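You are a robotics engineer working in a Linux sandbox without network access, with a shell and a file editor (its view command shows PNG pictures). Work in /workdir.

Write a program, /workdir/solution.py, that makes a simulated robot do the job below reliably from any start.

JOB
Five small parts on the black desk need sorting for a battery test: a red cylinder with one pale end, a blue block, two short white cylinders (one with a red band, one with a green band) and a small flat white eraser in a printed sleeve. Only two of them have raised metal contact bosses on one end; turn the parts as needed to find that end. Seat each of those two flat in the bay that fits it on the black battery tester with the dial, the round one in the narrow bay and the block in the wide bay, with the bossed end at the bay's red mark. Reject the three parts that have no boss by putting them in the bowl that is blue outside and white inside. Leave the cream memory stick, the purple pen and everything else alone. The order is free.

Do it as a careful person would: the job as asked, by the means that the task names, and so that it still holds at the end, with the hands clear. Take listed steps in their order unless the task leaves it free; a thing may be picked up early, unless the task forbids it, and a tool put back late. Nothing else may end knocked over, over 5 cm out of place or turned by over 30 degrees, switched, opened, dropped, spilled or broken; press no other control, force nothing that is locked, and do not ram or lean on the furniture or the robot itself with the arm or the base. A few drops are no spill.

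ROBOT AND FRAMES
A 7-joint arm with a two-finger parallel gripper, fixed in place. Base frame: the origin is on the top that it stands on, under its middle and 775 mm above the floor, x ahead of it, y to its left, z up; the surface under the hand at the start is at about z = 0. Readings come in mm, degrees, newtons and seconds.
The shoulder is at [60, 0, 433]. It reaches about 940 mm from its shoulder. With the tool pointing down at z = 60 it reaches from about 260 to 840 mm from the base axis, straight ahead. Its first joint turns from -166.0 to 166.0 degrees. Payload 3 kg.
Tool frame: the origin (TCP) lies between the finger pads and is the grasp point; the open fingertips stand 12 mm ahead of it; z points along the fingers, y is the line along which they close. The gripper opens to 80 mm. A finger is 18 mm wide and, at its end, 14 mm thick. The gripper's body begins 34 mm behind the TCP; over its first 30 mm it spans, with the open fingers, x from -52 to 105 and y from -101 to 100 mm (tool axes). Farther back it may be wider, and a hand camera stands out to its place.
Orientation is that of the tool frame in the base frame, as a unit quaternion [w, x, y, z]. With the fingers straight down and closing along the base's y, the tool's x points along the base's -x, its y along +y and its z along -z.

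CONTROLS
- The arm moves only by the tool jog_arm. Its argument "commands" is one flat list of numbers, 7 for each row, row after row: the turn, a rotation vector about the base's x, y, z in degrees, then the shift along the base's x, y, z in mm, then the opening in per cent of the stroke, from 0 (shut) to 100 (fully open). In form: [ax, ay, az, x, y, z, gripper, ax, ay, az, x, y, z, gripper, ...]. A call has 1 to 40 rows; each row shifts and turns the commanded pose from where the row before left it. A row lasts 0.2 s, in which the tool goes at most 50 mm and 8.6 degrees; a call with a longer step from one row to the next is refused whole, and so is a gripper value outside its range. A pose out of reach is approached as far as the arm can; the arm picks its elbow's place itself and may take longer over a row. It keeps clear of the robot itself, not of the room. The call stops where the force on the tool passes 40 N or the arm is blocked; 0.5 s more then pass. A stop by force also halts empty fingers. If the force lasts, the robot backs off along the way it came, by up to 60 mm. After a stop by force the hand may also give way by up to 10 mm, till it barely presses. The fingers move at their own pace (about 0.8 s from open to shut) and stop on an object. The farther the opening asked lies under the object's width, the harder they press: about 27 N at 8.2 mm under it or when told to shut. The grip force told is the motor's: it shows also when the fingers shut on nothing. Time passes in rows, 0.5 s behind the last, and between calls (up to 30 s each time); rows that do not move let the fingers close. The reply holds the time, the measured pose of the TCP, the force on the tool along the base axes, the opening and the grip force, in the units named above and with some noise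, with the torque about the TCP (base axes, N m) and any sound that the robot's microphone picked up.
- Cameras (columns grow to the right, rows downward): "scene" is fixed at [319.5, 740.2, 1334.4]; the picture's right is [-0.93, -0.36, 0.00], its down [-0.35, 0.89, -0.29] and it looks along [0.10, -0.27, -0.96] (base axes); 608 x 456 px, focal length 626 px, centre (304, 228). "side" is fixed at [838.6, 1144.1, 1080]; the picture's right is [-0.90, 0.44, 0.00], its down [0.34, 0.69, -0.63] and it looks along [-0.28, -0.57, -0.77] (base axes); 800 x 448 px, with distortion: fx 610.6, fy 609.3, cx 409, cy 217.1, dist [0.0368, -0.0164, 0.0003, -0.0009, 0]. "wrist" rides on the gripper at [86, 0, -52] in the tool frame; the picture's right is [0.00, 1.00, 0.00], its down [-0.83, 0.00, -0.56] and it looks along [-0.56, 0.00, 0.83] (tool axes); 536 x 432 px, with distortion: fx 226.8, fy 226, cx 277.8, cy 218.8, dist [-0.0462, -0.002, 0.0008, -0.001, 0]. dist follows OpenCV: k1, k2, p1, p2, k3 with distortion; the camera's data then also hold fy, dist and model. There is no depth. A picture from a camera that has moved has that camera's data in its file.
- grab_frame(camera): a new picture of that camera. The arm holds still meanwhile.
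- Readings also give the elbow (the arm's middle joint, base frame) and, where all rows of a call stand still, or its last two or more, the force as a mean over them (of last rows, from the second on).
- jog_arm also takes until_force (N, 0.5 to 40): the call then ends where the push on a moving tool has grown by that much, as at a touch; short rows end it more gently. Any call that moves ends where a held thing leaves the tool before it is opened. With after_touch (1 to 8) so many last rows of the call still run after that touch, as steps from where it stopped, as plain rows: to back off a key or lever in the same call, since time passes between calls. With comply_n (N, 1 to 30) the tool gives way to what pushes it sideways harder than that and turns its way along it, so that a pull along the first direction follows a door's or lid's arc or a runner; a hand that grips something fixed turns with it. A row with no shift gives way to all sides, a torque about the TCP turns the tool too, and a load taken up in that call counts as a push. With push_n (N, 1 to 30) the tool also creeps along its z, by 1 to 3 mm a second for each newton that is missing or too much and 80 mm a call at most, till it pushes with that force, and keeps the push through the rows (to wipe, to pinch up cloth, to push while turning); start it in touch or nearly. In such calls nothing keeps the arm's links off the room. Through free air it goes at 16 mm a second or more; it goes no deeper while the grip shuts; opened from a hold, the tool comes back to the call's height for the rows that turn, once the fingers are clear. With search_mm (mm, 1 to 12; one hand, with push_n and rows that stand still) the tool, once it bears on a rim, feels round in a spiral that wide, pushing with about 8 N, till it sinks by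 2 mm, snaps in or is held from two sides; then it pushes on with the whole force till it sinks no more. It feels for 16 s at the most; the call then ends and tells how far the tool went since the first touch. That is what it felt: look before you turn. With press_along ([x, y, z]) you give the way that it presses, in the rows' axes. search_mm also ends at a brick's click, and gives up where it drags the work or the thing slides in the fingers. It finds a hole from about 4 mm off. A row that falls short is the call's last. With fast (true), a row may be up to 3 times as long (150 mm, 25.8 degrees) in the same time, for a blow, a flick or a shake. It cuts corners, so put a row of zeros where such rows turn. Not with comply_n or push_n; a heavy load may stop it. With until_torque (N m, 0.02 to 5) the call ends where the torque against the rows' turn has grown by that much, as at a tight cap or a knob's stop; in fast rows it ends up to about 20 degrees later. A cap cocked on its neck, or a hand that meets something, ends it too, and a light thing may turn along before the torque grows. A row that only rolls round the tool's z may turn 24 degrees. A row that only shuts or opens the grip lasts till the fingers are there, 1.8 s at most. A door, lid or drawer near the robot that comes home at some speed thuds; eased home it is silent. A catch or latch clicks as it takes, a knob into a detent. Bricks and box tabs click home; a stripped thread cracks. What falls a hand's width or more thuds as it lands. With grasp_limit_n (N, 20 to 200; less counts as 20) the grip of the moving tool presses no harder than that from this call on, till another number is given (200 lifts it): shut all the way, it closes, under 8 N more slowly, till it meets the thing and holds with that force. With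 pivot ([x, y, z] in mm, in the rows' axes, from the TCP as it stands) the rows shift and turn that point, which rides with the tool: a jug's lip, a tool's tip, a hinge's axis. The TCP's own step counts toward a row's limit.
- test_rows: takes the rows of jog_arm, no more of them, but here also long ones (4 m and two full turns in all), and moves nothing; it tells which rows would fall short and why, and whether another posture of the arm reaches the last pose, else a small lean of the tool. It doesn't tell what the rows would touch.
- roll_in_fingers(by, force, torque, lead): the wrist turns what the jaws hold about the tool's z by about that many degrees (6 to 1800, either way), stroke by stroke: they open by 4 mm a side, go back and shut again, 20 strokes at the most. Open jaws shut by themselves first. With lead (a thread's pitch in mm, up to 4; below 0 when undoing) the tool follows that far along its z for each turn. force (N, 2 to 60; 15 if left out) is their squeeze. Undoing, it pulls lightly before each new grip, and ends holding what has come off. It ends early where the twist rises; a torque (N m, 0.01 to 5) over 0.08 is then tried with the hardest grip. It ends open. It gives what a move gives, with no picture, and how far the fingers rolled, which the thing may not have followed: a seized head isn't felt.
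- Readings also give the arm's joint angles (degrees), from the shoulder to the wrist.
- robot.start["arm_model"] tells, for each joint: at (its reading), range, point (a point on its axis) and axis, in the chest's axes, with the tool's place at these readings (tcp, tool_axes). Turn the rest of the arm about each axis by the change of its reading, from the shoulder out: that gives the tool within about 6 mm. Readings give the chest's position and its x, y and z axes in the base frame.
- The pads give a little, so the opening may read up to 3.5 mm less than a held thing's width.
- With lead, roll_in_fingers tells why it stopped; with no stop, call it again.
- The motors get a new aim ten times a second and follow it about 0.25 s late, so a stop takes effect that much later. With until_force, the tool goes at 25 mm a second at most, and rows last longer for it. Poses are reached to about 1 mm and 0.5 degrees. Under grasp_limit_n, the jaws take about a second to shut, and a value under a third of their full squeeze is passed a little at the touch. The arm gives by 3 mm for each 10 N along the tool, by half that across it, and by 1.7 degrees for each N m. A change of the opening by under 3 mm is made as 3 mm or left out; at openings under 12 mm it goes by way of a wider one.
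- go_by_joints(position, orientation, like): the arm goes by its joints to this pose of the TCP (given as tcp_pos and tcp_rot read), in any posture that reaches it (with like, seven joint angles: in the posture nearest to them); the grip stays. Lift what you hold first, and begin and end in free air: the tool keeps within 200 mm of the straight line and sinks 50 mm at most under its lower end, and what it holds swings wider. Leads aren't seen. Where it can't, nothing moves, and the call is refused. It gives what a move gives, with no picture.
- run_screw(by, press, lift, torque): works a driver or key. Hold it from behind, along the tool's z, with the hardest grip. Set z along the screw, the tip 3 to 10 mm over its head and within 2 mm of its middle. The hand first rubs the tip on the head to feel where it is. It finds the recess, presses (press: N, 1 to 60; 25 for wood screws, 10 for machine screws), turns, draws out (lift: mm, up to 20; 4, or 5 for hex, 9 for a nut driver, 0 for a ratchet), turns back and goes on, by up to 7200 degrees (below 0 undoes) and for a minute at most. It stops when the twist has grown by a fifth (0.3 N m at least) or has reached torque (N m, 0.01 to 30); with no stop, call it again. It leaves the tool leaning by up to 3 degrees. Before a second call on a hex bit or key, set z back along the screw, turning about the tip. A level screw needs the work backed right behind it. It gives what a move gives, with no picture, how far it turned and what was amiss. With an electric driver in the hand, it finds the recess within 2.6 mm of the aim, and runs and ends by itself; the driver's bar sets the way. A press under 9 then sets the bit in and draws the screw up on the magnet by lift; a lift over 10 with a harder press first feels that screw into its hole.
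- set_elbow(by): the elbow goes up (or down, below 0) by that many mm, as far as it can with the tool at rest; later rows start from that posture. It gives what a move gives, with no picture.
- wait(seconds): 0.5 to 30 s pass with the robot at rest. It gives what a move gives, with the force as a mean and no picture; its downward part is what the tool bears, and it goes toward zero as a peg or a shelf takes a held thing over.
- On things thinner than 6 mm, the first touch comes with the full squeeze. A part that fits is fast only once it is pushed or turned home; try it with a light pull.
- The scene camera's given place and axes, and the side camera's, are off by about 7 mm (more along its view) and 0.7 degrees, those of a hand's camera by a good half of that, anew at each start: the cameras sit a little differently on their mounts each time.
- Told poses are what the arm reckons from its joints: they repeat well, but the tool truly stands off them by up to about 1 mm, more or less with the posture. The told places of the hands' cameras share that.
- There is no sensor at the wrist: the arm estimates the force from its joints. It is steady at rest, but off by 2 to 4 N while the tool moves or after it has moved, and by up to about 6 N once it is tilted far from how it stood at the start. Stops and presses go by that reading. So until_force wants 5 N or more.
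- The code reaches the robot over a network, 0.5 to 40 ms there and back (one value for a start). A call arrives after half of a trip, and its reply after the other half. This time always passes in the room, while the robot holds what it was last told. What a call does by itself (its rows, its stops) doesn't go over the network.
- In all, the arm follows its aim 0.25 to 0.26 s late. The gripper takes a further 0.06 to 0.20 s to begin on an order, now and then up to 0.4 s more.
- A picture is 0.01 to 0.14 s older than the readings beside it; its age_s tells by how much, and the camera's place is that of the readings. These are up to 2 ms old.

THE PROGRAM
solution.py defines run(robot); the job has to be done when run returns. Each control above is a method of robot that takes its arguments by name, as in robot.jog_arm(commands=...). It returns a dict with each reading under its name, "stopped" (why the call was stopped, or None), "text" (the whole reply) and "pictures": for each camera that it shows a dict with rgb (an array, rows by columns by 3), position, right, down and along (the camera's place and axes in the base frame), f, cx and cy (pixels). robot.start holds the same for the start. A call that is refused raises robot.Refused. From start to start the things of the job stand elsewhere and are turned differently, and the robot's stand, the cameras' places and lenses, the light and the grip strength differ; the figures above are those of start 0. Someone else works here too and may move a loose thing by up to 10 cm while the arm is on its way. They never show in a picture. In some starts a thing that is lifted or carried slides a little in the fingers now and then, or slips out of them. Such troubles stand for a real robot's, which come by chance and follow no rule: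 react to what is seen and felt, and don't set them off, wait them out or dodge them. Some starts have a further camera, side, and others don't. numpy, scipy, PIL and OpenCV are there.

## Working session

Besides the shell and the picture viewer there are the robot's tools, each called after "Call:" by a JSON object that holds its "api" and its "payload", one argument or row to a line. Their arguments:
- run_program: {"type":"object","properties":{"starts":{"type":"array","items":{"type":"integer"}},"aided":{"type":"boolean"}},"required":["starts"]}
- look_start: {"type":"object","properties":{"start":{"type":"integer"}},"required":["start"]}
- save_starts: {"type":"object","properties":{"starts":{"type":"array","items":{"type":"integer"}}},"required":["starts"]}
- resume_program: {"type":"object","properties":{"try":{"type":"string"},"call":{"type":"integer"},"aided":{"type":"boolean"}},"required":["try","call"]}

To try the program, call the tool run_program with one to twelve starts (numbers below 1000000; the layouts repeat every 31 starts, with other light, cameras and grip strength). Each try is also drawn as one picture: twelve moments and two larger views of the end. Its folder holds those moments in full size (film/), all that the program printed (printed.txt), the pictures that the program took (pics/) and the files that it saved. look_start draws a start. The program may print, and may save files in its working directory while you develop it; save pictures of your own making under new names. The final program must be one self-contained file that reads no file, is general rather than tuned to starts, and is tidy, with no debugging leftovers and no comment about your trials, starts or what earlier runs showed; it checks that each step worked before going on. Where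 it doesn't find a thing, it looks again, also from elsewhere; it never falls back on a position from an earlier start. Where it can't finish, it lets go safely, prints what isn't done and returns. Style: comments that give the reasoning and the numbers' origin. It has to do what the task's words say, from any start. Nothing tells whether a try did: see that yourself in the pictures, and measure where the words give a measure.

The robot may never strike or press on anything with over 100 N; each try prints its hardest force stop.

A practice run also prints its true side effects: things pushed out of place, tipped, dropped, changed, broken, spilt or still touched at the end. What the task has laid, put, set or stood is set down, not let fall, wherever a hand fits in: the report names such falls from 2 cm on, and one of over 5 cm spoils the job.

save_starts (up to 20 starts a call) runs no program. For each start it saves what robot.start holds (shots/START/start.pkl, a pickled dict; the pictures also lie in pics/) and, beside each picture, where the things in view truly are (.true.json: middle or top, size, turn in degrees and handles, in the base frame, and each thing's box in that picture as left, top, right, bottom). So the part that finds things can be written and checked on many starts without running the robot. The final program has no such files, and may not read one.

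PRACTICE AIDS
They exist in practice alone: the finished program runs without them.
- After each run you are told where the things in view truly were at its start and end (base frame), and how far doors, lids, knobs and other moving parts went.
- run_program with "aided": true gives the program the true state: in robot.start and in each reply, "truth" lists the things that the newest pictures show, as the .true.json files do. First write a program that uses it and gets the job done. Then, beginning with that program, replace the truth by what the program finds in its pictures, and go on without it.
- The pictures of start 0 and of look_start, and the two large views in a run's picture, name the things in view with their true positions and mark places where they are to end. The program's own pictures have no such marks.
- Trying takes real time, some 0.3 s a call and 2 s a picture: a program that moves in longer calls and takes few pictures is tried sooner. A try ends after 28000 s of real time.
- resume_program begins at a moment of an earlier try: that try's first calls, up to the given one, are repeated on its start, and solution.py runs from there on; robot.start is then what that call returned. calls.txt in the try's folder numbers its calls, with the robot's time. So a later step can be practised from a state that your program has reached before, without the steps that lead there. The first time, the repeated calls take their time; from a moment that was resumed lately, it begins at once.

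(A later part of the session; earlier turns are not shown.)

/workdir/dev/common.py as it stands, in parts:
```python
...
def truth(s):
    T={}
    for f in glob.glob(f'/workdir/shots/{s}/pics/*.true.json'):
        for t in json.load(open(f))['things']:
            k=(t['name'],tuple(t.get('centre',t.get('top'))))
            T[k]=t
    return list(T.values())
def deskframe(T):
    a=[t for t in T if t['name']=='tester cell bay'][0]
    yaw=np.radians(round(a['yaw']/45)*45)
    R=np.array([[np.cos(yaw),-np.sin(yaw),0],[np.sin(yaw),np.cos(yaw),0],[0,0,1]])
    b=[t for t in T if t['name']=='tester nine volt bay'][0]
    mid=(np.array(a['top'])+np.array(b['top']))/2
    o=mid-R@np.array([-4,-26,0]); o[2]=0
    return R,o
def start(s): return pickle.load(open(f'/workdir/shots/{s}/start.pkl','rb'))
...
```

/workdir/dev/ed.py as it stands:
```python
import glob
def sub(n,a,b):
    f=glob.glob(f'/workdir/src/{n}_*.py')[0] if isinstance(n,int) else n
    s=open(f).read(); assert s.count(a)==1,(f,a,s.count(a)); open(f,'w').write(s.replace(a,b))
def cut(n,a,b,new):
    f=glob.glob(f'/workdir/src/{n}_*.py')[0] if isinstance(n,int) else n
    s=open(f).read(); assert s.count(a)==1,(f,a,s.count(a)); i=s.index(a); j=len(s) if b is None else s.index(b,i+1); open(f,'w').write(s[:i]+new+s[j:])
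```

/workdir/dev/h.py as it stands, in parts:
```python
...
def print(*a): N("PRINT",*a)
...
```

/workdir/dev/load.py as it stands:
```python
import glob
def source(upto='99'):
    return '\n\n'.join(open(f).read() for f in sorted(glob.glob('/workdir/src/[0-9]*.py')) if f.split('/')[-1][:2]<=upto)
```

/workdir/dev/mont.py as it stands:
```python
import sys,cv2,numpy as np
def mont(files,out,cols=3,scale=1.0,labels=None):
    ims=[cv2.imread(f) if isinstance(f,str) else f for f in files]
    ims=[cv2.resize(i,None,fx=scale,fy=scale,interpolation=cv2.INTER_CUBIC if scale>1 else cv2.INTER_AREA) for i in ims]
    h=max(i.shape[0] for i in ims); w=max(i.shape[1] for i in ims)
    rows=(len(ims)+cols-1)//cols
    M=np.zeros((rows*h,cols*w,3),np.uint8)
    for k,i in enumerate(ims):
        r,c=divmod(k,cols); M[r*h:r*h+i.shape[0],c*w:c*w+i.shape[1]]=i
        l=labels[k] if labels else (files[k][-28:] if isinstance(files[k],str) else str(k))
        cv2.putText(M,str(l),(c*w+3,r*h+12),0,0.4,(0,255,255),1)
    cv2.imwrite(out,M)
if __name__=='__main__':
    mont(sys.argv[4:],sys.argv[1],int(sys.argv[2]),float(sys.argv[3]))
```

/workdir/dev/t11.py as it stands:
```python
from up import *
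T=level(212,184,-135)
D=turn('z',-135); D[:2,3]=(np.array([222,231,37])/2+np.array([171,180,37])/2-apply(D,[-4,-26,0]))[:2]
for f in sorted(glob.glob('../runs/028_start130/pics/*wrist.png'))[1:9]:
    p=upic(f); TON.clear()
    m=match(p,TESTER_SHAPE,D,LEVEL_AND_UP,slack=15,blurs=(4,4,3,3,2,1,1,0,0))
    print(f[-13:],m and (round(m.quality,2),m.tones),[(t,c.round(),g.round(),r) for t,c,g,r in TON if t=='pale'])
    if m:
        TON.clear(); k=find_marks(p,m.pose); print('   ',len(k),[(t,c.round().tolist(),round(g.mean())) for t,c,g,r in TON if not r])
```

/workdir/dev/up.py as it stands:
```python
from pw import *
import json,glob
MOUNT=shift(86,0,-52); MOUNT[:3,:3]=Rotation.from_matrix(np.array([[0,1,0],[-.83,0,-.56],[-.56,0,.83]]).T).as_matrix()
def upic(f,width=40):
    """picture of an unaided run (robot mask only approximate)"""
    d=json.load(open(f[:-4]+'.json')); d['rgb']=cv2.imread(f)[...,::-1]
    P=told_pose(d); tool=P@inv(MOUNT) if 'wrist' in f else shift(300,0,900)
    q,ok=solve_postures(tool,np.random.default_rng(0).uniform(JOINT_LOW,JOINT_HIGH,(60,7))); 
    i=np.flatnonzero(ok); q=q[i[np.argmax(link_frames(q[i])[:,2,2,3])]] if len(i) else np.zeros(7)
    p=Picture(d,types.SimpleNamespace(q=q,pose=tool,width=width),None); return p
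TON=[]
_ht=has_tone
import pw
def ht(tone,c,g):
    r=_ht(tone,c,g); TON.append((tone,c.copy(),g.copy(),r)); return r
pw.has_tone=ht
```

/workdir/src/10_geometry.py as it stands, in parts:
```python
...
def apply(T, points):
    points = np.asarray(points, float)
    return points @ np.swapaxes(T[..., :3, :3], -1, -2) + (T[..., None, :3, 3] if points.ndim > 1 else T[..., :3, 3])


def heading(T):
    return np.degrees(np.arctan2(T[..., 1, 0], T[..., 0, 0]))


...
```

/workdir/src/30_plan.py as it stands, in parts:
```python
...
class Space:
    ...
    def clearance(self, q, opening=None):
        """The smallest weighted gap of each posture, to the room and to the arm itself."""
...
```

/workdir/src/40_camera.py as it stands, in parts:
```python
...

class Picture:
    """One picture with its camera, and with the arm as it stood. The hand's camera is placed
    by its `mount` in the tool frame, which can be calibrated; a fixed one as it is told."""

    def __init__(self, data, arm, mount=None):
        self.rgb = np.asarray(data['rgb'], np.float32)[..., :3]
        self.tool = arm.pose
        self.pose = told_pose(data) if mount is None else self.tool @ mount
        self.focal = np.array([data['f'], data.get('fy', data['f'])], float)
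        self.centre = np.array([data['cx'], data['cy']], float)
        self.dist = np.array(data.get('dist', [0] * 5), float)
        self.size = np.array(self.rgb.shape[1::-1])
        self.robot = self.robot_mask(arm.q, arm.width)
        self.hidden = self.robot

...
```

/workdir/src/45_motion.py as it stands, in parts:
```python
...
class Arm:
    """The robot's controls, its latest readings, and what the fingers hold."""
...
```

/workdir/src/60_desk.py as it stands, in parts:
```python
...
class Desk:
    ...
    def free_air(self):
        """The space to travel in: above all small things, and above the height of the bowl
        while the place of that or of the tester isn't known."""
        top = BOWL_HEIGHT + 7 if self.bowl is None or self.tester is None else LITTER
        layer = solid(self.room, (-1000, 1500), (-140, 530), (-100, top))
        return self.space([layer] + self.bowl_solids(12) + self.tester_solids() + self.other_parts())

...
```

```bash
cd /workdir/dev; cat common.py; ls ../runs | tr '\n' ' '; cat > t12.py <<'E'
from up import *
import re
rows=[]
for d in sorted(glob.glob('../runs/02[5-8]_start*')):
    fs=sorted(glob.glob(d+'/pics/*wrist.png'))
    if len(fs)<8: continue
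    out=[]
    for f in fs[1:6]:
        im=cv2.imread(f)[...,::-1].astype(float)
        body=im[405:430,150:400].reshape(-1,3).mean(0)
        top=im[:250].reshape(-1,3); v=top.max(1); dark=top[(v>6)&(v<45)].mean(0)
        out.append([body[0]/body[1],body[2]/body[1],dark[0]/dark[1],dark[2]/dark[1],body[1],dark[1]])
    out=np.array(out); print(d[8:],np.median(out,0),out[:,:4].std(0))
E
python3 t12.py
```

```text
import pickle,json,glob,os,numpy as np
def truth(s):
    T={}
    for f in glob.glob(f'/workdir/shots/{s}/pics/*.true.json'):
        for t in json.load(open(f))['things']:
            k=(t['name'],tuple(t.get('centre',t.get('top'))))
            T[k]=t
    return list(T.values())
def deskframe(T):
    a=[t for t in T if t['name']=='tester cell bay'][0]
    yaw=np.radians(round(a['yaw']/45)*45)
    R=np.array([[np.cos(yaw),-np.sin(yaw),0],[np.sin(yaw),np.cos(yaw),0],[0,0,1]])
    b=[t for t in T if t['name']=='tester nine volt bay'][0]
    mid=(np.array(a['top'])+np.array(b['top']))/2
    o=mid-R@np.array([-4,-26,0]); o[2]=0
    return R,o
def start(s): return pickle.load(open(f'/workdir/shots/{s}/start.pkl','rb'))
import cv2
def camR(c): return np.array([c['right'],c['down'],c['along']],float)
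def camK(c): return np.array([[c['f'],0,c['cx']],[0,c.get('fy',c['f']),c['cy']],[0,0,1.]])
def proj(c,P):
    P=np.asarray(P,float).reshape(-1,3); X=(P-np.array(c['position']))@camR(c).T
    x=X[:,0]/X[:,2]; y=X[:,1]/X[:,2]
    k1,k2,p1,p2,k3=c.get('dist',[0]*5); r2=np.minimum(x*x+y*y,4)
    g=1+k1*r2+k2*r2*r2
    xd=x*g+2*p1*x*y+p2*(r2+2*x*x); yd=y*g+p1*(r2+2*y*y)+2*p2*x*y
    uv=np.c_[c['f']*xd+c['cx'],c.get('fy',c['f'])*yd+c['cy']]
    uv[(X[:,2]<5)|(x*x+y*y>3.5)]=np.nan
    return uv
def ray(c,uv):
    n=cv2.undistortPointsIter(np.asarray(uv,float).reshape(-1,1,2),camK(c),np.array(c.get('dist',[0.]*5),float),None,None,(3,30,1e-9)).reshape(-1,2)
    d=np.c_[n,np.ones(len(n))]@camR(c)
    return d/np.linalg.norm(d,axis=1)[:,None]
def todesk(c,R,o):
    c=dict(c); c['position']=R.T@(np.array(c['position'])-o)
    for k in ('right','down','along'): c[k]=R.T@np.array(c[k])
    return c
def dcam(s,name):
    R,o=deskframe(truth(s)); return todesk(start(s)['pictures'][name],R,o)
def tri(obs):
    A=np.zeros((3,3)); b=np.zeros(3)
    for c,uv in obs:
        d=ray(c,uv)[0]; M=np.eye(3)-np.outer(d,d); A+=M; b+=M@np.array(c['position'])
    p=np.linalg.solve(A,b)
    return p,[np.round(proj(c,p)[0]-uv,1) for c,uv in obs]
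def onplane(c,uv,ax=2,val=0):
    d=ray(c,uv); p=np.array(c['position']); return p+d*((val-p[ax])/d[:,ax])[:,None]
def gam(im,g=0.55): return (255*(im/255.)**g).astype(np.uint8)
def ortho(c,x0,x1,y0,y1,z,res,ax=2):
    xs=np.arange(x0,x1,res); ys=np.arange(y1,y0,-res); X,Y=np.meshgrid(xs,ys)
    Z=np.full(X.size,z)
    P={2:np.c_[X.ravel(),Y.ravel(),Z],1:np.c_[X.ravel(),Z,Y.ravel()],0:np.c_[Z,X.ravel(),Y.ravel()]}[ax]
    uv=np.nan_to_num(proj(c,P),nan=-9).astype(np.float32)
    return cv2.remap(c['rgb'],uv[:,0].reshape(X.shape),uv[:,1].reshape(X.shape),cv2.INTER_CUBIC)
def grid(im,x0,x1,y0,y1,res,step):
    im=im.copy(); ov=im.copy()
    for x in range(int(np.ceil(x0/step)*step),int(x1),step):
        u=int(round((x-x0)/res)); cv2.line(ov,(u,0),(u,im.shape[0]),(0,255,255),1)
    for y in range(int(np.ceil(y0/step)*step),int(y1),step):
        v=int(round((y1-y)/res)); cv2.line(ov,(0,v),(im.shape[1],v),(0,255,255),1)
    im=cv2.addWeighted(im,.75,ov,.25,0)
    for x in range(int(np.ceil(x0/step)*step),int(x1),step):
        cv2.putText(im,str(x),(int(round((x-x0)/res))+1,im.shape[0]-3),0,.35,(0,255,255),1)
    for y in range(int(np.ceil(y0/step)*step),int(y1),step):
        cv2.putText(im,str(y),(0,int(round((y1-y)/res))-2),0,.35,(0,255,255),1)
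    return im
def bgr(im): return np.ascontiguousarray(im[...,::-1])
from mont import mont
def runpic(run,name):
    d=[f for f in glob.glob(f'/workdir/runs/{run}*')][0]
    c=json.load(open(f'{d}/pics/{name}.json')); c={k:(np.array(v) if isinstance(v,list) else v) for k,v in c.items()}
    c['rgb']=bgr(cv2.imread(f'{d}/pics/{name}.png')); return c
def runlog(run,s=None):
    f=glob.glob(f'/workdir/runs/{run}_start{"*" if s is None else s}/log.pkl')[0]
    return pickle.load(open(f,'rb'))
003_start3 004_start13 005_start0 006_start15 007_start0 008_start0 009_start0 010_start0 011_start3 012_start0 013_start33 013_start39 013_start43 013_start44 013_start45 013_start47 013_start54 013_start59 013_start60 013_start62 014_start0 015_start0 016_start60 017_start0 018_start3 019_start11 019_start3 019_start39 019_start62 020_start11 020_start3 020_start39 020_start8 021_start8 022_start2 023_start1 023_start12 023_start14 023_start18 023_start20 023_start24 023_start28 023_start29 024_start29 025_start18 026_start12 026_start18 026_start20 026_start28 026_start29 027_start66 027_start67 027_start69 027_start71 027_start72 027_start77 027_start78 027_start79 027_start83 027_start90 028_start105 028_start106 028_start112 028_start115 028_start116 028_start118 028_start119 028_start120 028_start123 028_start130 026_start12 [  1.03   0.98   1.09   1.03 190.29  19.75] [0.03 0.03 0.01 0.01]
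026_start18 [  1.     0.96   1.05   1.01 198.89  20.81] [0.01 0.03 0.02 0.02]
026_start20 [  1.     0.99   1.04   1.   226.72  24.39] [0.01 0.03 0.01 0.01]
026_start28 [ 1.01  0.94  1.08  1.01 85.55 23.39] [0.08 0.06 0.03 0.02]
026_start29 [  1.     1.01   1.06   1.02 171.15  22.83] [0.02 0.03 0.02 0.02]
027_start66 [  1.     0.99   1.05   1.13 110.26  20.19] [0.07 0.05 0.01 0.02]
027_start67 [  1.07   0.94   1.13   0.96 177.87  22.56] [0.02 0.03 0.03 0.02]
027_start69 [  1.1    0.96   1.1    0.97 119.44  25.29] [0.09 0.12 0.02 0.02]
027_start71 [  0.99   0.98   1.08   0.97 121.44  20.94] [0.13 0.13 0.02 0.02]
027_start72 [  1.08   0.94   1.16   0.98 151.6   23.95] [0.03 0.05 0.01 0.01]
027_start77 [  1.07   0.94   1.1    1.   154.38  27.75] [0.03 0.04 0.01 0.  ]
027_start78 [  1.11   0.92   1.09   1.03 136.26  25.82] [0.05 0.05 0.   0.01]
027_start79 [  1.06   0.89   1.15   1.02 131.64  23.83] [0.16 0.13 0.01 0.02]
027_start83 [  1.06   0.94   1.12   0.99 183.14  25.53] [0.02 0.01 0.01 0.01]
027_start90 [  0.98   1.02   1.04   1.04 166.22  20.39] [0.02 0.03 0.02 0.02]
028_start105 [  1.03   0.9    1.09   0.98 150.86  21.59] [0.08 0.07 0.01 0.01]
028_start106 [  1.02   0.98   1.08   1.   197.28  21.56] [0.01 0.02 0.01 0.02]
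028_start112 [  1.09   0.93   1.08   0.99 131.62  27.19] [0.09 0.1  0.01 0.02]
028_start115 [  1.08   0.95   1.13   0.99 160.53  23.13] [0.03 0.02 0.01 0.01]
028_start116 [  1.     1.01   1.02   1.06 115.64  17.22] [0.03 0.03 0.02 0.01]
028_start118 [  1.03   0.99   1.06   1.05 178.52  26.28] [0.02 0.03 0.01 0.01]
028_start119 [  1.03   0.96   1.06   1.02 159.23  29.35] [0.05 0.06 0.02 0.02]
028_start120 [  1.04   0.96   1.1    1.04 103.24  22.05] [0.08 0.09 0.01 0.01]
028_start123 [  1.08   0.93   1.14   0.99 104.64  21.67] [0.07 0.07 0.06 0.02]
028_start130 [  1.01   0.93   1.21   0.84 193.69  16.17] [0.03 0.03 0.1  0.07]
```

Call:
{"api": "save_starts", "payload": {
  "starts": [1000,1001,1002,1003,1004,1005,1006,1007,1008,1009,1010,1011,1012,1013,1014,1015,1016,1017,1018,1019]
}}

```text
shots/1000: start.pkl, pics/000_scene.true.json, pics/000_wrist.true.json, pics/000_side.true.json
shots/1001: start.pkl, pics/000_scene.true.json, pics/000_wrist.true.json, pics/000_side.true.json
shots/1002: start.pkl, pics/000_scene.true.json, pics/000_wrist.true.json, pics/000_side.true.json
shots/1003: start.pkl, pics/000_scene.true.json, pics/000_wrist.true.json, pics/000_side.true.json
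shots/1004: start.pkl, pics/000_scene.true.json, pics/000_wrist.true.json, pics/000_side.true.json
shots/1005: start.pkl, pics/000_scene.true.json, pics/000_wrist.true.json, pics/000_side.true.json
shots/1006: start.pkl, pics/000_scene.true.json, pics/000_wrist.true.json, pics/000_side.true.json
shots/1007: start.pkl, pics/000_scene.true.json, pics/000_wrist.true.json, pics/000_side.true.json
shots/1008: start.pkl, pics/000_scene.true.json, pics/000_wrist.true.json, pics/000_side.true.json
shots/1009: start.pkl, pics/000_scene.true.json, pics/000_wrist.true.json, pics/000_side.true.json
shots/1010: start.pkl, pics/000_scene.true.json, pics/000_wrist.true.json, pics/000_side.true.json
shots/1011: start.pkl, pics/000_scene.true.json, pics/000_wrist.true.json, pics/000_side.true.json
shots/1012: start.pkl, pics/000_scene.true.json, pics/000_wrist.true.json, pics/000_side.true.json
shots/1013: start.pkl, pics/000_scene.true.json, pics/000_wrist.true.json, pics/000_side.true.json
shots/1014: start.pkl, pics/000_scene.true.json, pics/000_wrist.true.json, pics/000_side.true.json
shots/1015: start.pkl, pics/000_scene.true.json, pics/000_wrist.true.json, pics/000_side.true.json
shots/1016: start.pkl, pics/000_scene.true.json, pics/000_wrist.true.json, pics/000_side.true.json
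shots/1017: start.pkl, pics/000_scene.true.json, pics/000_wrist.true.json, pics/000_side.true.json
shots/1018: start.pkl, pics/000_scene.true.json, pics/000_wrist.true.json, pics/000_side.true.json
shots/1019: start.pkl, pics/000_scene.true.json, pics/000_wrist.true.json, pics/000_side.true.json
```

Call:
{"api": "save_starts", "payload": {
  "starts": [1020,1021,1022,1023,1024,1025,1026,1027,1028,1029,1030,1031,1032,1033,1034,1035,1036,1037,1038,1039]
}}

```text
shots/1020: start.pkl, pics/000_scene.true.json, pics/000_wrist.true.json, pics/000_side.true.json
shots/1021: start.pkl, pics/000_scene.true.json, pics/000_wrist.true.json, pics/000_side.true.json
shots/1022: start.pkl, pics/000_scene.true.json, pics/000_wrist.true.json, pics/000_side.true.json
shots/1023: start.pkl, pics/000_scene.true.json, pics/000_wrist.true.json, pics/000_side.true.json
shots/1024: start.pkl, pics/000_scene.true.json, pics/000_wrist.true.json, pics/000_side.true.json
shots/1025: start.pkl, pics/000_scene.true.json, pics/000_wrist.true.json, pics/000_side.true.json
shots/1026: start.pkl, pics/000_scene.true.json, pics/000_wrist.true.json, pics/000_side.true.json
shots/1027: start.pkl, pics/000_scene.true.json, pics/000_wrist.true.json, pics/000_side.true.json
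shots/1028: start.pkl, pics/000_scene.true.json, pics/000_wrist.true.json, pics/000_side.true.json
shots/1029: start.pkl, pics/000_scene.true.json, pics/000_wrist.true.json, pics/000_side.true.json
shots/1030: start.pkl, pics/000_scene.true.json, pics/000_wrist.true.json, pics/000_side.true.json
shots/1031: start.pkl, pics/000_scene.true.json, pics/000_wrist.true.json, pics/000_side.true.json
shots/1032: start.pkl, pics/000_scene.true.json, pics/000_wrist.true.json, pics/000_side.true.json
shots/1033: start.pkl, pics/000_scene.true.json, pics/000_wrist.true.json, pics/000_side.true.json
shots/1034: start.pkl, pics/000_scene.true.json, pics/000_wrist.true.json, pics/000_side.true.json
shots/1035: start.pkl, pics/000_scene.true.json, pics/000_wrist.true.json, pics/000_side.true.json
shots/1036: start.pkl, pics/000_scene.true.json, pics/000_wrist.true.json, pics/000_side.true.json
shots/1037: start.pkl, pics/000_scene.true.json, pics/000_wrist.true.json, pics/000_side.true.json
shots/1038: start.pkl, pics/000_scene.true.json, pics/000_wrist.true.json, pics/000_side.true.json
shots/1039: start.pkl, pics/000_scene.true.json, pics/000_wrist.true.json, pics/000_side.true.json
```

Call:
{"api": "save_starts", "payload": {
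  "starts": [1040,1041,1042,1043,1044,1045,1046,1047,1048,1049,1050,1051,1052,1053,1054,1055,1056,1057,1058,1059]
}}

```text
shots/1040: start.pkl, pics/000_scene.true.json, pics/000_wrist.true.json, pics/000_side.true.json
shots/1041: start.pkl, pics/000_scene.true.json, pics/000_wrist.true.json, pics/000_side.true.json
shots/1042: start.pkl, pics/000_scene.true.json, pics/000_wrist.true.json, pics/000_side.true.json
shots/1043: start.pkl, pics/000_scene.true.json, pics/000_wrist.true.json, pics/000_side.true.json
shots/1044: start.pkl, pics/000_scene.true.json, pics/000_wrist.true.json, pics/000_side.true.json
shots/1045: start.pkl, pics/000_scene.true.json, pics/000_wrist.true.json, pics/000_side.true.json
shots/1046: start.pkl, pics/000_scene.true.json, pics/000_wrist.true.json, pics/000_side.true.json
shots/1047: start.pkl, pics/000_scene.true.json, pics/000_wrist.true.json, pics/000_side.true.json
shots/1048: start.pkl, pics/000_scene.true.json, pics/000_wrist.true.json, pics/000_side.true.json
shots/1049: start.pkl, pics/000_scene.true.json, pics/000_wrist.true.json, pics/000_side.true.json
shots/1050: start.pkl, pics/000_scene.true.json, pics/000_wrist.true.json, pics/000_side.true.json
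shots/1051: start.pkl, pics/000_scene.true.json, pics/000_wrist.true.json, pics/000_side.true.json
shots/1052: start.pkl, pics/000_scene.true.json, pics/000_wrist.true.json, pics/000_side.true.json
shots/1053: start.pkl, pics/000_scene.true.json, pics/000_wrist.true.json, pics/000_side.true.json
shots/1054: start.pkl, pics/000_scene.true.json, pics/000_wrist.true.json, pics/000_side.true.json
shots/1055: start.pkl, pics/000_scene.true.json, pics/000_wrist.true.json, pics/000_side.true.json
shots/1056: start.pkl, pics/000_scene.true.json, pics/000_wrist.true.json, pics/000_side.true.json
shots/1057: start.pkl, pics/000_scene.true.json, pics/000_wrist.true.json, pics/000_side.true.json
shots/1058: start.pkl, pics/000_scene.true.json, pics/000_wrist.true.json, pics/000_side.true.json
shots/1059: start.pkl, pics/000_scene.true.json, pics/000_wrist.true.json, pics/000_side.true.json
```

```bash
cd /workdir/dev; cat > t13.py <<'E'
from up import *
import os
R=[]
for s in sorted(map(int,[d for d in os.listdir('../shots') if d.isdigit()])):
    im=cv2.GaussianBlur(cv2.imread(f'../shots/{s}/pics/000_scene.png')[...,::-1].astype(np.float32),(0,0),2).reshape(-1,3)
    v=im.max(1); d=im[(v>8)&(v<60)&(v<1.7*im.min(1))]; w=im[(im.min(1)>120)&(v<245)&(v<1.5*im.min(1))]
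    R.append([s,*np.median(d[:,[0,2]]/d[:,1:2],0),np.median(d[:,1]),*np.median(w[:,[0,2]]/w[:,1:2],0)])
R=np.array(R); print(np.percentile(R,[0,5,25,50,75,95,100],axis=0)[:,1:])
o=np.argsort(R[:,2]/R[:,1]); print(R[o[:8]]); print(R[o[-4:]])
o2=np.argsort(R[:,3])
sel=[int(R[i,0]) for i in list(o[:6])+list(o[-2:])+list(o2[:2])+list(o2[-2:])]
mont([f'../shots/{s}/pics/000_scene.png' for s in sel],'o.png',4,0.5,sel)
E
python3 t13.py
```

```text
[[ 0.97  0.89 22.41  0.97  0.82]
 [ 1.    0.92 24.12  1.    0.89]
 [ 1.05  0.97 26.53  1.02  0.91]
 [ 1.08  1.01 28.61  1.05  0.94]
 [ 1.13  1.03 30.62  1.07  0.96]
 [ 1.16  1.09 35.54  1.09  0.99]
 [ 1.24  1.14 45.86  1.15  1.01]]
[[1031.      1.24    0.91   33.27    1.15    0.82]
 [1050.      1.21    0.9    24.13    1.11    0.89]
 [1018.      1.15    0.89   25.22    1.1     0.85]
 [  39.      1.13    0.89   26.7     1.07    0.87]
 [  13.      1.16    0.92   25.82    1.08    0.9 ]
 [1043.      1.17    0.93   29.93    1.09    0.9 ]
 [  18.      1.15    0.93   26.37    1.09    0.89]
 [1041.      1.13    0.92   29.83    1.07    0.91]]
[[  19.      0.97    1.05   28.02    0.97    0.97]
 [1052.      1.01    1.14   30.83    1.      0.99]
 [  10.      0.98    1.11   35.08    0.98    0.98]
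 [1006.      1.      1.14   28.78    1.01    0.98]]
```

View /workdir/dev/o.png

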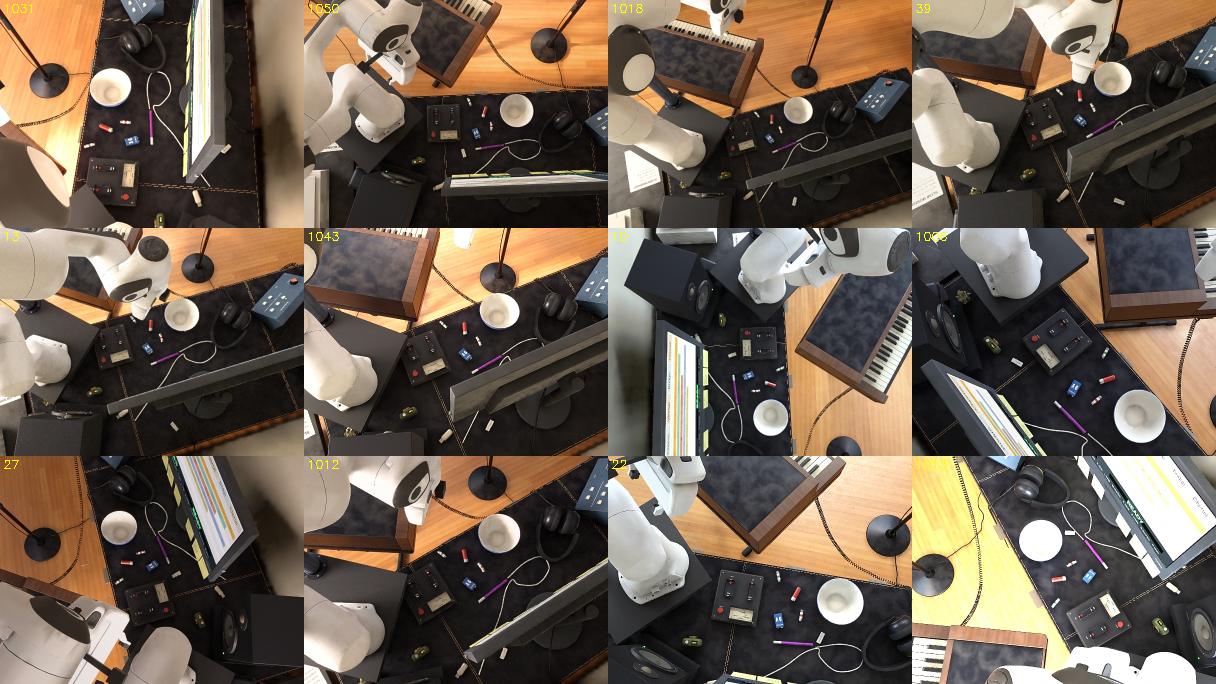

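```bash
cd /workdir/dev; python3 - <<'E'
from ed import *
sub(40,"""class Picture:
""",'''def white_balanced(rgb):
    """The colours without the cast of light and camera. Every view is full of the black desk,
    whose red and blue are 1.08 and 1.01 times its green in the mean over many lights."""
    pixels = cv2.blur(rgb, (5, 5))[::4, ::4].reshape(-1, 3)
    bright = pixels.max(1)
    desk = pixels[(bright > 8) & (bright < 60) & (bright < 1.7 * pixels.min(1))]
    if len(desk) < 200:
        return rgb
    return np.minimum(rgb * (np.float32([1.08, 1, 1.01]) / np.median(desk / desk[:, 1:2], 0)), 255)


class Picture:
''')
sub(40,"self.rgb = np.asarray(data['rgb'], np.float32)[..., :3]","self.rgb = white_balanced(np.array(data['rgb'], np.float32)[..., :3])")
E
cat > t14.py <<'E'
from up import *
for d in ['028_start130','028_start119','027_start66']:
    G=[]
    for f in sorted(glob.glob(f'../runs/{d}/pics/*wrist.png')):
        rgb=cv2.imread(f)[...,::-1].astype(np.float32); o=white_balanced(rgb); k=(rgb.max(-1)<150)
        G.append((o[k].mean(0)/rgb[k].mean(0))[[0,2]])
    print(d,len(G),np.percentile(G,[0,10,50,90,100],axis=0).T)
E
python3 t14.py; python3 t11.py; cat t_room2.py
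```

```text
028_start130 14 [[0.94 0.95 0.97 0.98 0.99]
 [1.1  1.11 1.14 1.18 1.3 ]]
028_start119 76 [[1.01 1.03 1.04 1.06 1.06]
 [0.95 0.96 0.99 1.05 1.1 ]]
027_start66 36 [[1.03 1.03 1.04 1.06 1.09]
 [0.83 0.84 0.88 0.91 0.96]]
009_wrist.png (np.float64(0.93), True) [('pale', array([90., 83., 68.]), array([13., 11., 10.]), np.True_)]
    6 []
015_wrist.png (np.float64(0.95), True) [('pale', array([76., 72., 60.]), array([12., 10., 10.]), np.True_)]
    7 [('pale', [2.0, 2.0, 2.0], 5)]
017_wrist.png (np.float64(0.95), True) [('pale', array([76., 72., 62.]), array([11., 10.,  9.]), np.True_)]
    6 [('pale', [9.0, 9.0, 8.0], 4)]
020_wrist.png (np.float64(0.94), True) [('pale', array([109., 101.,  86.]), array([21., 19., 18.]), np.True_)]
    7 []
022_wrist.png (np.float64(0.94), True) [('pale', array([102.,  97.,  84.]), array([21., 18., 18.]), np.True_)]
    6 [('pale', [25.0, 23.0, 23.0], 26), ('pale', [9.0, 6.0, 5.0], 10)]
025_wrist.png (np.float64(0.85), True) [('pale', array([85., 79., 66.]), array([13., 12., 11.]), np.True_)]
    4 [('pale', [12.0, 11.0, 9.0], 5)]
029_wrist.png (np.float64(0.95), True) [('pale', array([80., 75., 64.]), array([11., 10., 10.]), np.True_)]
    5 [('pale', [17.0, 16.0, 14.0], 5)]
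031_wrist.png (np.float64(0.94), True) [('pale', array([99., 93., 80.]), array([18., 16., 16.]), np.True_)]
    6 []
from pv import *
ims=[]
for run,s in RUNS:
    G=runlog(run,s); D=deskpose(G['start']['truth']); o=[]
    for l in G['log']:
        if l['cam']!='wrist' or l['held']: continue
        p=pic(l,CORR[s]); R=D@level(8,-6,1)
        if p.inside(p.project(apply(R,NOTES_SHAPE.corners))).mean()<.5 or apply(inv(D),p.place)[1]>200: continue
        m=match(p,NOTES_SHAPE,R,slack=20,pixels=200,blurs=(4,4,3,3,2,2,1,1,0,0))
        if not m: continue
        E=inv(D)@m.pose
        o.append(f"{l['tag'][:7]} {(apply(E,[-3,250,0])-[-3,250,0])[:2].round(1)} {heading(E):.1f} q{m.quality:.2f} s{m.seen:.1f}")
        if len(ims)<12: ims.append(overlay(p,NOTES_SHAPE,m.pose,130,1.2,(0,0,255)))
    print(s,*o,sep=' | ')
mont(ims,'/tmp/a.png',6,1)
```

```bash
cd /workdir/dev; cat > t15.py <<'E'
from pw import *
import os
S=sorted(map(int,[d for d in os.listdir('../shots') if d.isdigit()]))
if len(sys.argv)>3: S=list(map(int,sys.argv[3:]))
for s in S[int(sys.argv[1])::int(sys.argv[2])]:
    st=start(s)
    try: R,o=deskframe(truth(s))
    except IndexError: print(s,'no truth'); continue
    D=np.eye(4); D[:3,:3]=R; D[:3,3]=o
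    arm=Arm(types.SimpleNamespace(start=st)); d=Desk(arm); E=inv(D)@d.room
    e=apply(E,[-130,200,0])-[-130,200,0]
    print(s,len(d.fixed_cameras),'%.0f %.0f %.1f'%(e[0],e[1],heading(E)),'clear %.0f'%d.free_air().clearance(arm.q)[0],flush=True)
E
(OMP_NUM_THREADS=1 timeout 570 python3 t15.py 0 2 > r0.txt & OMP_NUM_THREADS=1 timeout 570 python3 t15.py 1 2 > r1.txt; wait); cat r0.txt r1.txt | sort -n | awk '{printf "%s; ", $0}'
```

```text
0 2 -2 2 -0.1 clear 40; 1 2 -1 3 0.1 clear 29; 2 2 -3 2 -0.6 clear 29; 3 2 0 7 -0.4 clear 40; 4 2 -1 6 0.6 clear 40; 5 2 0 -4 -1.2 clear 40; 6 2 6 1 -0.7 clear 40; 7 2 -1 1 -0.6 clear 40; 8 2 -17 22 -1.4 clear -128; 9 2 -2 -3 0.0 clear 40; 10 2 -3 2 -0.6 clear 29; 11 2 -0 3 -0.6 clear -6; 12 2 2 3 -0.7 clear 19; 13 2 -0 -2 -0.6 clear 40; 14 2 -2 -7 -0.6 clear 40; 15 2 3 4 -0.1 clear 29; 16 2 2 0 0.4 clear 29; 17 2 3 -3 1.2 clear 29; 18 2 -8 -6 -0.5 clear 40; 19 2 -6 2 -0.3 clear 40; 20 2 -7 7 0.2 clear 2; 21 2 -6 4 0.5 clear 29; 22 2 3 6 0.0 clear 29; 23 2 1 1 0.2 clear 29; 24 2 -0 -3 -1.3 clear 30; 25 2 -1 6 0.1 clear 29; 26 2 5 4 0.4 clear 40; 27 2 -0 -4 0.4 clear 29; 28 2 6 5 0.3 clear 40; 29 2 1 1 0.3 clear 40; 30 2 3 4 -0.6 clear 40; 31 2 -20 -0 -0.9 clear -52; 32 2 -7 6 0.1 clear 29; 33 2 -6 10 -0.2 clear 29; 34 2 -4 -3 -0.5 clear 35; 35 2 1 0 0.2 clear -33; 36 2 4 -3 -0.7 clear 40; 37 2 -1 -11 -0.4 clear -53; 38 2 2 2 -0.4 clear 40; 39 2 -2 -5 -0.7 clear 40; 1000 2 11 -7 -4.3 clear -61; 1001 2 -12 8 -1.4 clear 40; 1002 2 -7 6 0.2 clear 29; 1003 2 -2 -9 -1.5 clear 40; 1004 2 -7 -0 -1.7 clear -16; 1005 2 -24 -3 0.5 clear -58; 1006 2 -4 7 -0.2 clear 40; 1007 2 -10 7 -1.3 clear 29; 1008 2 -4 12 -0.2 clear 29; 1009 2 -14 -0 -1.0 clear 29; 1010 2 -0 7 0.7 clear 40; 1011 2 4 -0 -0.3 clear 20; 1012 2 4 -1 -0.1 clear 40; 1013 2 -2 4 -0.6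 clear 29; 1014 2 6 -2 -1.0 clear 29; 1015 2 -0 1 0.7 clear 29; 1016 2 -2 -0 -1.5 clear -46; 1017 2 0 -1 0.7 clear 29; 1018 2 -9 18 0.4 clear 40; 1019 2 -3 1 0.2 clear 30; 1020 2 -0 -5 0.4 clear -10; 1021 2 -4 -7 -0.5 clear 40; 1022 2 -6 -2 -1.0 clear -4; 1023 2 -2 10 0.7 clear 40; 1024 2 -7 -6 0.4 clear 29; 1025 2 6 -3 0.3 clear 30; 1026 2 1 3 -0.5 clear 40; 1027 2 5 -8 0.2 clear 40; 1028 2 5 -3 0.0 clear 40; 1029 2 0 -0 0.2 clear 40; 1030 2 5 -1 -0.4 clear 40; 1031 2 6 -7 1.3 clear 40; 1032 2 -10 2 -1.0 clear 40; 1033 2 0 -7 -0.9 clear 30; 1034 2 -4 7 -0.4 clear 40; 1035 2 3 -10 -1.5 clear 40; 1036 2 -12 16 -0.2 clear -117; 1037 2 2 3 -0.1 clear -29; 1038 2 5 4 0.2 clear 29; 1039 2 -1 -9 -1.2 clear 29; 1040 2 -8 -2 -0.1 clear 28; 1041 2 -1 4 0.9 clear 40; 1042 2 1 -7 0.0 clear 40; 1043 2 4 8 -0.2 clear 40; 1044 2 -1 10 0.5 clear 29; 1045 2 -6 -7 -1.2 clear 29; 1046 2 1 -4 0.1 clear 29; 1047 2 0 8 -0.5 clear 40; 1048 2 -22 11 -0.4 clear 29; 1049 2 -2 1 -0.9 clear -2; 1050 2 2 -5 0.0 clear 29; 1051 2 -6 3 0.3 clear 40; 1052 2 -5 -9 -1.1 clear -28; 1053 2 -3 -7 -0.6 clear 40; 1054 2 5 1 -0.3 clear 40; 1055 2 -2 -0 0.3 clear 29; 1056 2 -1 -3 -0.7 clear 29; 1057 2 -1 6 -0.0 clear 40; 1058 2 4 4 0.4 clear 40; 1059 2 -18 6 0.5 clear 3; 
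```

View /workdir/runs/028_start119/film.png

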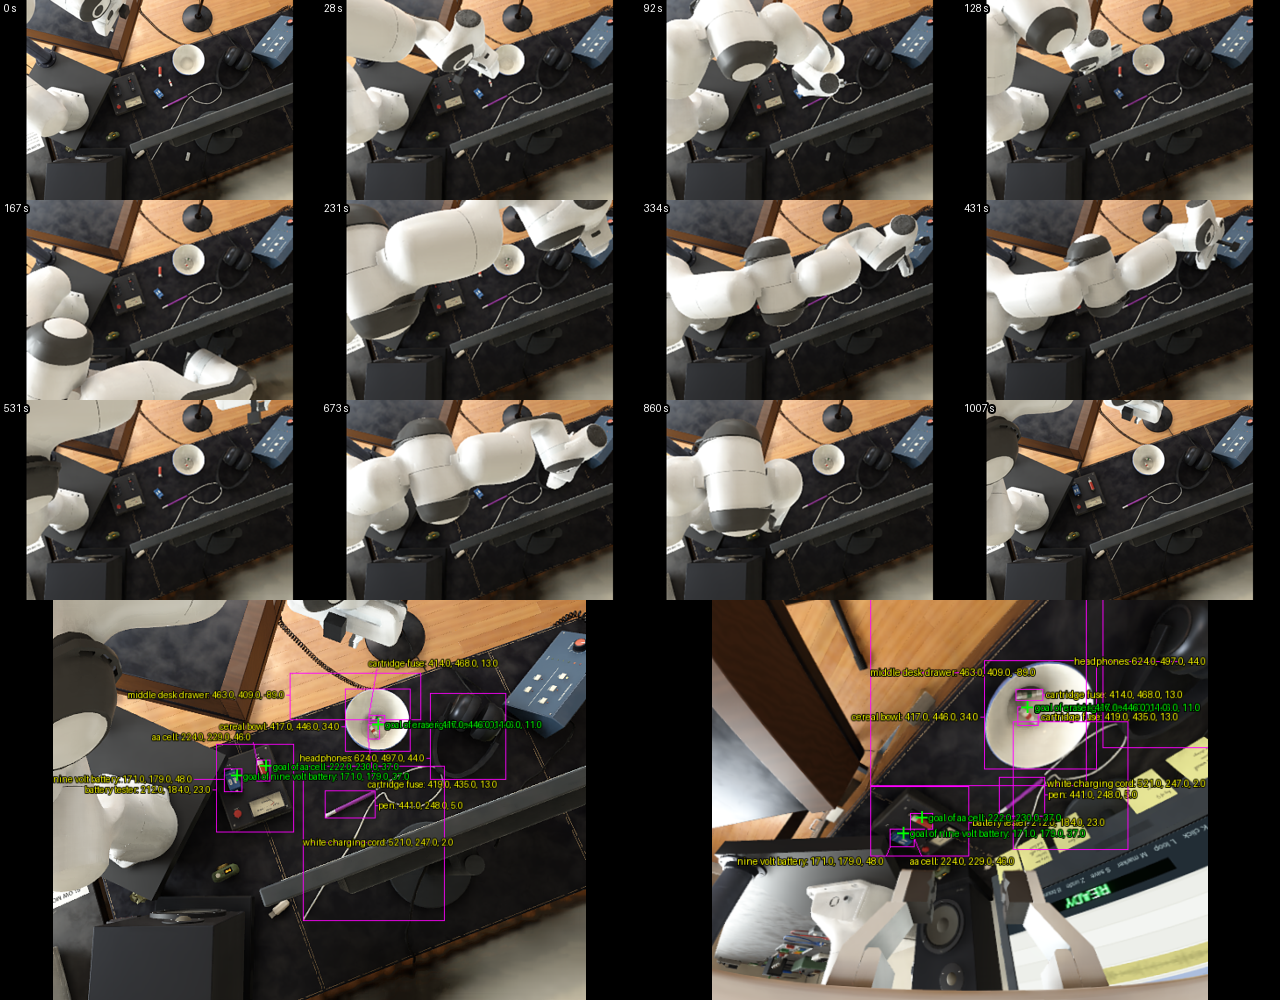

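```bash
cd /workdir/runs; sed -n 62,135p 028_start119/calls.txt | awk '{printf "%s:%s:%s ", $1,$2,substr($4,1,4)}'; echo; ls 028_start119/pics | grep png | head -40 | tr '\n' ' '
```

```text
62:158.5:go_b 63:160.6:go_b 64:162.7:go_b 65:165.7:go_b 66:167.2:go_b 67:168.4:go_b 68:170.1:go_b 69:170.1:grab 70:179.7:go_b 71:180.8:jog_ 72:180.8:grab 73:181.0:test 74:182.3:jog_ 75:184.4:jog_ 76:185.6:jog_ 77:187.3:jog_ 78:207.9:go_b 79:209.8:go_b 80:210.9:go_b 81:212.1:go_b 82:214.0:go_b 83:215.2:go_b 84:215.2:grab 85:230.6:go_b 86:232.7:go_b 87:232.7:grab 88:241.4:grab 89:254.9:go_b 90:256.8:go_b 91:256.8:grab 92:262.6:go_b 93:264.6:go_b 94:264.6:grab 95:277.4:go_b 96:278.9:go_b 97:280.9:go_b 98:282.8:go_b 99:282.8:grab 100:292.9:go_b 101:292.9:grab 102:303.5:go_b 103:305.2:go_b 104:305.2:grab 105:312.1:go_b 106:313.4:go_b 107:314.4:go_b 108:315.8:go_b 109:317.1:go_b 110:318.1:go_b 111:318.1:grab 112:324.0:go_b 113:324.0:grab 114:333.6:go_b 115:333.6:grab 116:337.8:go_b 117:337.8:grab 118:346.4:go_b 119:347.9:go_b 120:349.1:go_b 121:349.1:grab 122:363.4:go_b 123:364.8:go_b 124:366.2:go_b 125:367.7:go_b 126:369.8:go_b 127:371.0:go_b 128:372.7:go_b 129:372.7:grab 130:387.8:go_b 131:389.8:go_b 132:391.0:go_b 133:393.0:go_b 134:394.9:go_b 135:396.4:go_b 
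000_scene.png 000_side.png 000_wrist.png 004_wrist.png 005_scene.png 006_side.png 008_wrist.png 011_wrist.png 013_wrist.png 015_wrist.png 019_wrist.png 023_wrist.png 028_wrist.png 040_wrist.png 047_wrist.png 051_wrist.png 056_wrist.png 067_wrist.png 074_wrist.png 084_wrist.png 088_wrist.png 101_scene.png 105_wrist.png 106_side.png 110_wrist.png 113_wrist.png 119_wrist.png 122_wrist.png 125_wrist.png 133_wrist.png 135_wrist.png 138_wrist.png 140_wrist.png 144_wrist.png 153_wrist.png 162_wrist.png 166_wrist.png 170_wrist.png 172_wrist.png 175_wrist.png 
```

```bash
cd /workdir/dev; cp ../solution.py clean_028.py; cat > ../solution.py <<'E'
def run(robot):
    s=robot.start
    print({k:s[k] for k in ('clock','tcp_pos','tcp_rot','width','grip_force','joint angles')})
    r=robot.grab_frame(camera='wrist')
    print([t for t in r['truth'] if t['name']=='eraser'])
E
```

```text
(no output)
```

Call:
{"api": "resume_program", "payload": {
  "try": "028_start119",
  "call": 77,
  "aided": true
}}

```text
start 119: the program ran to its end; ended at 187 s after 1 calls; force stops 0; side effects: eraser is still touched; picture: runs/032_start119/film.png
truly, at the start (base frame, mm): aa cell middle [314.0, 353.0, 7.0], turned 25.0 degrees; tester cell bay top [222.0, 231.0, 37.0], turned -135.0 degrees; nine volt battery middle [354.0, 252.0, 9.0], turned 65.0 degrees; tester nine volt bay top [171.0, 180.0, 37.0], turned -135.0 degrees; cartridge fuse middle [382.0, 325.0, 5.0], turned -135.0 degrees; cereal bowl middle [417.0, 446.0, 34.0], turned -135.0 degrees; cartridge fuse middle [230.0, 340.0, 5.0], turned -115.0 degrees; eraser middle [597.0, 40.0, 4.0], turned 99.0 degrees; battery tester middle [212.0, 184.0, 23.0], turned -135.0 degrees; battery tester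 button middle [215.0, 113.0, 38.0], slid to -0.0 (shut 0.0, open 3.0); piano a sharp one key middle [-16.0, 658.0, 18.0], slid to -0.0 (shut 0.0, open 9.0); piano c sharp two key middle [-57.0, 651.0, 18.0], slid to -0.0 (shut 0.0, open 9.0); piano d sharp two key middle [-84.0, 646.0, 18.0], slid to -0.0 (shut 0.0, open 9.0); piano a one key middle [-6.0, 690.0, 6.0], slid to -0.0 (shut 0.0, open 9.0); piano b one key middle [-33.0, 692.0, 6.0], slid to -0.0 (shut 0.0, open 9.0); piano f sharp two key middle [-126.0, 639.0, 18.0], slid to -0.0 (shut 0.0, open 9.0)
truly, at the end (base frame, mm): aa cell middle [314.0, 353.0, 7.0], turned 25.0 degrees; tester cell bay top [222.0, 231.0, 37.0], turned -135.0 degrees; nine volt battery middle [354.0, 252.0, 9.0], turned 65.0 degrees; tester nine volt bay top [171.0, 180.0, 37.0], turned -135.0 degrees; cartridge fuse middle [419.0, 435.0, 13.0], turned -126.0 degrees; cereal bowl middle [417.0, 446.0, 34.0], turned -135.0 degrees; cartridge fuse middle [414.0, 468.0, 13.0], turned -81.0 degrees; eraser middle [589.0, 21.0, 35.0], turned 63.0 degrees; sticky note middle [484.0, 118.0, 70.0], turned -135.0 degrees; sticky note middle [428.0, 62.0, 69.0], turned -135.0 degrees; sticky note middle [552.0, 185.0, 62.0], turned -135.0 degrees; memory stick middle [392.0, -42.0, 7.0], turned -115.0 degrees; white charging cord middle [521.0, 247.0, 2.0]; pen middle [441.0, 248.0, 5.0], turned -129.0 degrees; sticky note middle [672.0, 306.0, 62.0], turned -135.0 degrees; pocket camera middle [244.0, -18.0, 21.0], turned -129.0 degrees
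truly, parts that move: battery tester button slides from 0 (shut) to 3 (open) mm: -0 at the start, -0 to -0 on the way, -0 at the end; piano a sharp one key slides from 0 (shut) to 9 (open) mm: -0 at the start, -0 to -0 on the way, -0 at the end; piano c sharp two key slides from 0 (shut) to 9 (open) mm: -0 at the start, -0 to -0 on the way, -0 at the end; piano d sharp two key slides from 0 (shut) to 9 (open) mm: -0 at the start, -0 to -0 on the way, -0 at the end; piano a one key slides from 0 (shut) to 9 (open) mm: -0 at the start, -0 to -0 on the way, -0 at the end; piano b one key slides from 0 (shut) to 9 (open) mm: -0 at the start, -0 to -0 on the way, -0 at the end; piano f sharp two key slides from 0 (shut) to 9 (open) mm: -0 at the start, -0 to -0 on the way, -0 at the end; computer power button slides from 0 (shut) to 3 (open) mm: -0 at the start, -0 to -0 on the way, -0 at the end
{'clock': 187.3, 'tcp_pos': [581.6, 9.0, 48.5], 'tcp_rot': [-0.181, 0.79, 0.493, 0.315], 'width': 11.9, 'grip_force': 23.9, 'joint angles': [-31.8, 47.8, 26.2, 121.6, 82.8, 22.4, 20.7]}
[{'name': 'eraser', 'centre': [589.0, 21.0, 35.0], 'size': [37.0, 13.0, 7.0], 'yaw': 63.0, 'tilt': 1, 'foot_top_z': [31.0, 38.0]}]
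```

Call:
{"api": "resume_program", "payload": {
  "try": "028_start119",
  "call": 81,
  "aided": true
}}

```text
start 119: the program ran to its end; ended at 212 s after 1 calls; force stops 0; side effects: eraser is still touched; picture: runs/033_start119/film.png
truly, at the start (base frame, mm): aa cell middle [314.0, 353.0, 7.0], turned 25.0 degrees; tester cell bay top [222.0, 231.0, 37.0], turned -135.0 degrees; nine volt battery middle [354.0, 252.0, 9.0], turned 65.0 degrees; tester nine volt bay top [171.0, 180.0, 37.0], turned -135.0 degrees; cartridge fuse middle [382.0, 325.0, 5.0], turned -135.0 degrees; cereal bowl middle [417.0, 446.0, 34.0], turned -135.0 degrees; cartridge fuse middle [230.0, 340.0, 5.0], turned -115.0 degrees; eraser middle [597.0, 40.0, 4.0], turned 99.0 degrees; battery tester middle [212.0, 184.0, 23.0], turned -135.0 degrees; battery tester button middle [215.0, 113.0, 38.0], slid to -0.0 (shut 0.0, open 3.0); piano a sharp one key middle [-16.0, 658.0, 18.0], slid to -0.0 (shut 0.0, open 9.0); piano c sharp two key middle [-57.0, 651.0, 18.0], slid to -0.0 (shut 0.0, open 9.0); piano d sharp two key middle [-84.0, 646.0, 18.0], slid to -0.0 (shut 0.0, open 9.0); piano a one key middle [-6.0, 690.0, 6.0], slid to -0.0 (shut 0.0, open 9.0); piano b one key middle [-33.0, 692.0, 6.0], slid to -0.0 (shut 0.0, open 9.0); piano f sharp two key middle [-126.0, 639.0, 18.0], slid to -0.0 (shut 0.0, open 9.0)
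truly, at the end (base frame, mm): aa cell middle [314.0, 353.0, 7.0], turned 25.0 degrees; tester cell bay top [222.0, 231.0, 37.0], turned -135.0 degrees; nine volt battery middle [354.0, 252.0, 9.0], turned 65.0 degrees; tester nine volt bay top [171.0, 180.0, 37.0], turned -135.0 degrees; cartridge fuse middle [419.0, 435.0, 13.0], turned -126.0 degrees; cereal bowl middle [417.0, 446.0, 34.0], turned -135.0 degrees; cartridge fuse middle [414.0, 468.0, 13.0], turned -81.0 degrees; eraser middle [807.0, 212.0, 446.0], turned 149.0 degrees; sticky note middle [672.0, 306.0, 62.0], turned -135.0 degrees; sticky note middle [745.0, 378.0, 62.0], turned -135.0 degrees
truly, parts that move: battery tester button slides from 0 (shut) to 3 (open) mm: -0 at the start, -0 to -0 on the way, -0 at the end; piano a sharp one key slides from 0 (shut) to 9 (open) mm: -0 at the start, -0 to -0 on the way, -0 at the end; piano c sharp two key slides from 0 (shut) to 9 (open) mm: -0 at the start, -0 to -0 on the way, -0 at the end; piano d sharp two key slides from 0 (shut) to 9 (open) mm: -0 at the start, -0 to -0 on the way, -0 at the end; piano a one key slides from 0 (shut) to 9 (open) mm: -0 at the start, -0 to -0 on the way, -0 at the end; piano b one key slides from 0 (shut) to 9 (open) mm: -0 at the start, -0 to -0 on the way, -0 at the end; piano f sharp two key slides from 0 (shut) to 9 (open) mm: -0 at the start, -0 to -0 on the way, -0 at the end
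{'clock': 212.1, 'tcp_pos': [799.3, 203.9, 462.2], 'tcp_rot': [0.252, -0.122, 0.94, 0.198], 'width': 11.9, 'grip_force': 23.9, 'joint angles': [-14.0, 27.6, 32.5, 92.6, 10.4, 32.2, -10.7]}
[{'name': 'eraser', 'centre': [807.0, 212.0, 447.0], 'size': [37.0, 13.0, 7.0], 'yaw': 149.0, 'tilt': 76, 'foot_top_z': [427.0, 467.0]}]
```

```bash
cd /workdir/runs; cp ../dev/clean_028.py ../solution.py; grep -l "slipped" */notes.txt */printed.txt; grep -h -B6 -A8 "slipped" */notes.txt | cut -c1-200 | head -50; echo; grep -h "find_slide" 02[3-7]*/notes.txt | awk '{print $4}' | sort -n | awk '{printf "%s ",$0}'; echo; grep -c SHIFTED 02[3-7]*/notes.txt | grep -v ":0"
```

```text
019_start39/notes.txt
019_start39/printed.txt
028_start119/printed.txt
[53|94s] ===== the eraser
[61|107s] scan #16 eraser:1.97@-146,391,3 stick:1.63@21,284,7
[61|107s] measure_on_desk True err [ 0.1 -0.5 -0.5] -0deg tilt 0 clutter 0
[64|114s] drift #17 moved 0.5 unseen 0 err [-0.4 -0.5 -0.5] -0deg tilt 0
[69|120s] pick x [74.3 28.6 -2.3  0.5  7. ] gap 24 width 36.1
[75|136s] STOPPED go_by_joints the held thing left the tool; the commanded pose is now the measured one [-1.9, -1.8, -0.6] [530.7, 387.6, 204.8]
[75|136s] PRINT the eraser: it slipped out of the fingers
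[75|136s] ===== the eraser
[76|136s] scan #18 stick:1.73@22,298,7 block:1.81@-160,67,8
[77|136s] scan #19 stick:1.90@21,290,7 cylinder:1.83@-201,-46,7 block:1.82@-159,54,8 pen:1.70@-166,123,5
[79|146s] scan #20 eraser:1.71@-388,69,3
[81|153s] scan #21 eraser:1.58@-389,69,3
[81|153s] measure_on_desk False  clutter 0
[83|158s] scan #22 
[83|158s] measure_on_desk False  clutter 0

-3.8 -3.0 -2.6 -1.9 -1.7 -1.5 -1.5 -1.4 -1.3 -1.3 -1.1 -1.0 -0.9 -0.8 -0.7 -0.6 -0.6 -0.5 -0.4 -0.4 -0.3 -0.3 -0.3 -0.2 0.0 0.1 0.1 0.2 0.2 0.3 0.5 0.5 0.6 0.6 0.8 0.8 1.0 1.0 1.2 1.2 1.3 1.4 1.4 1.5 1.5 1.7 1.9 2.6 
023_start12/notes.txt:3
023_start14/notes.txt:1
023_start28/notes.txt:2
023_start29/notes.txt:1
026_start28/notes.txt:2
026_start29/notes.txt:2
```

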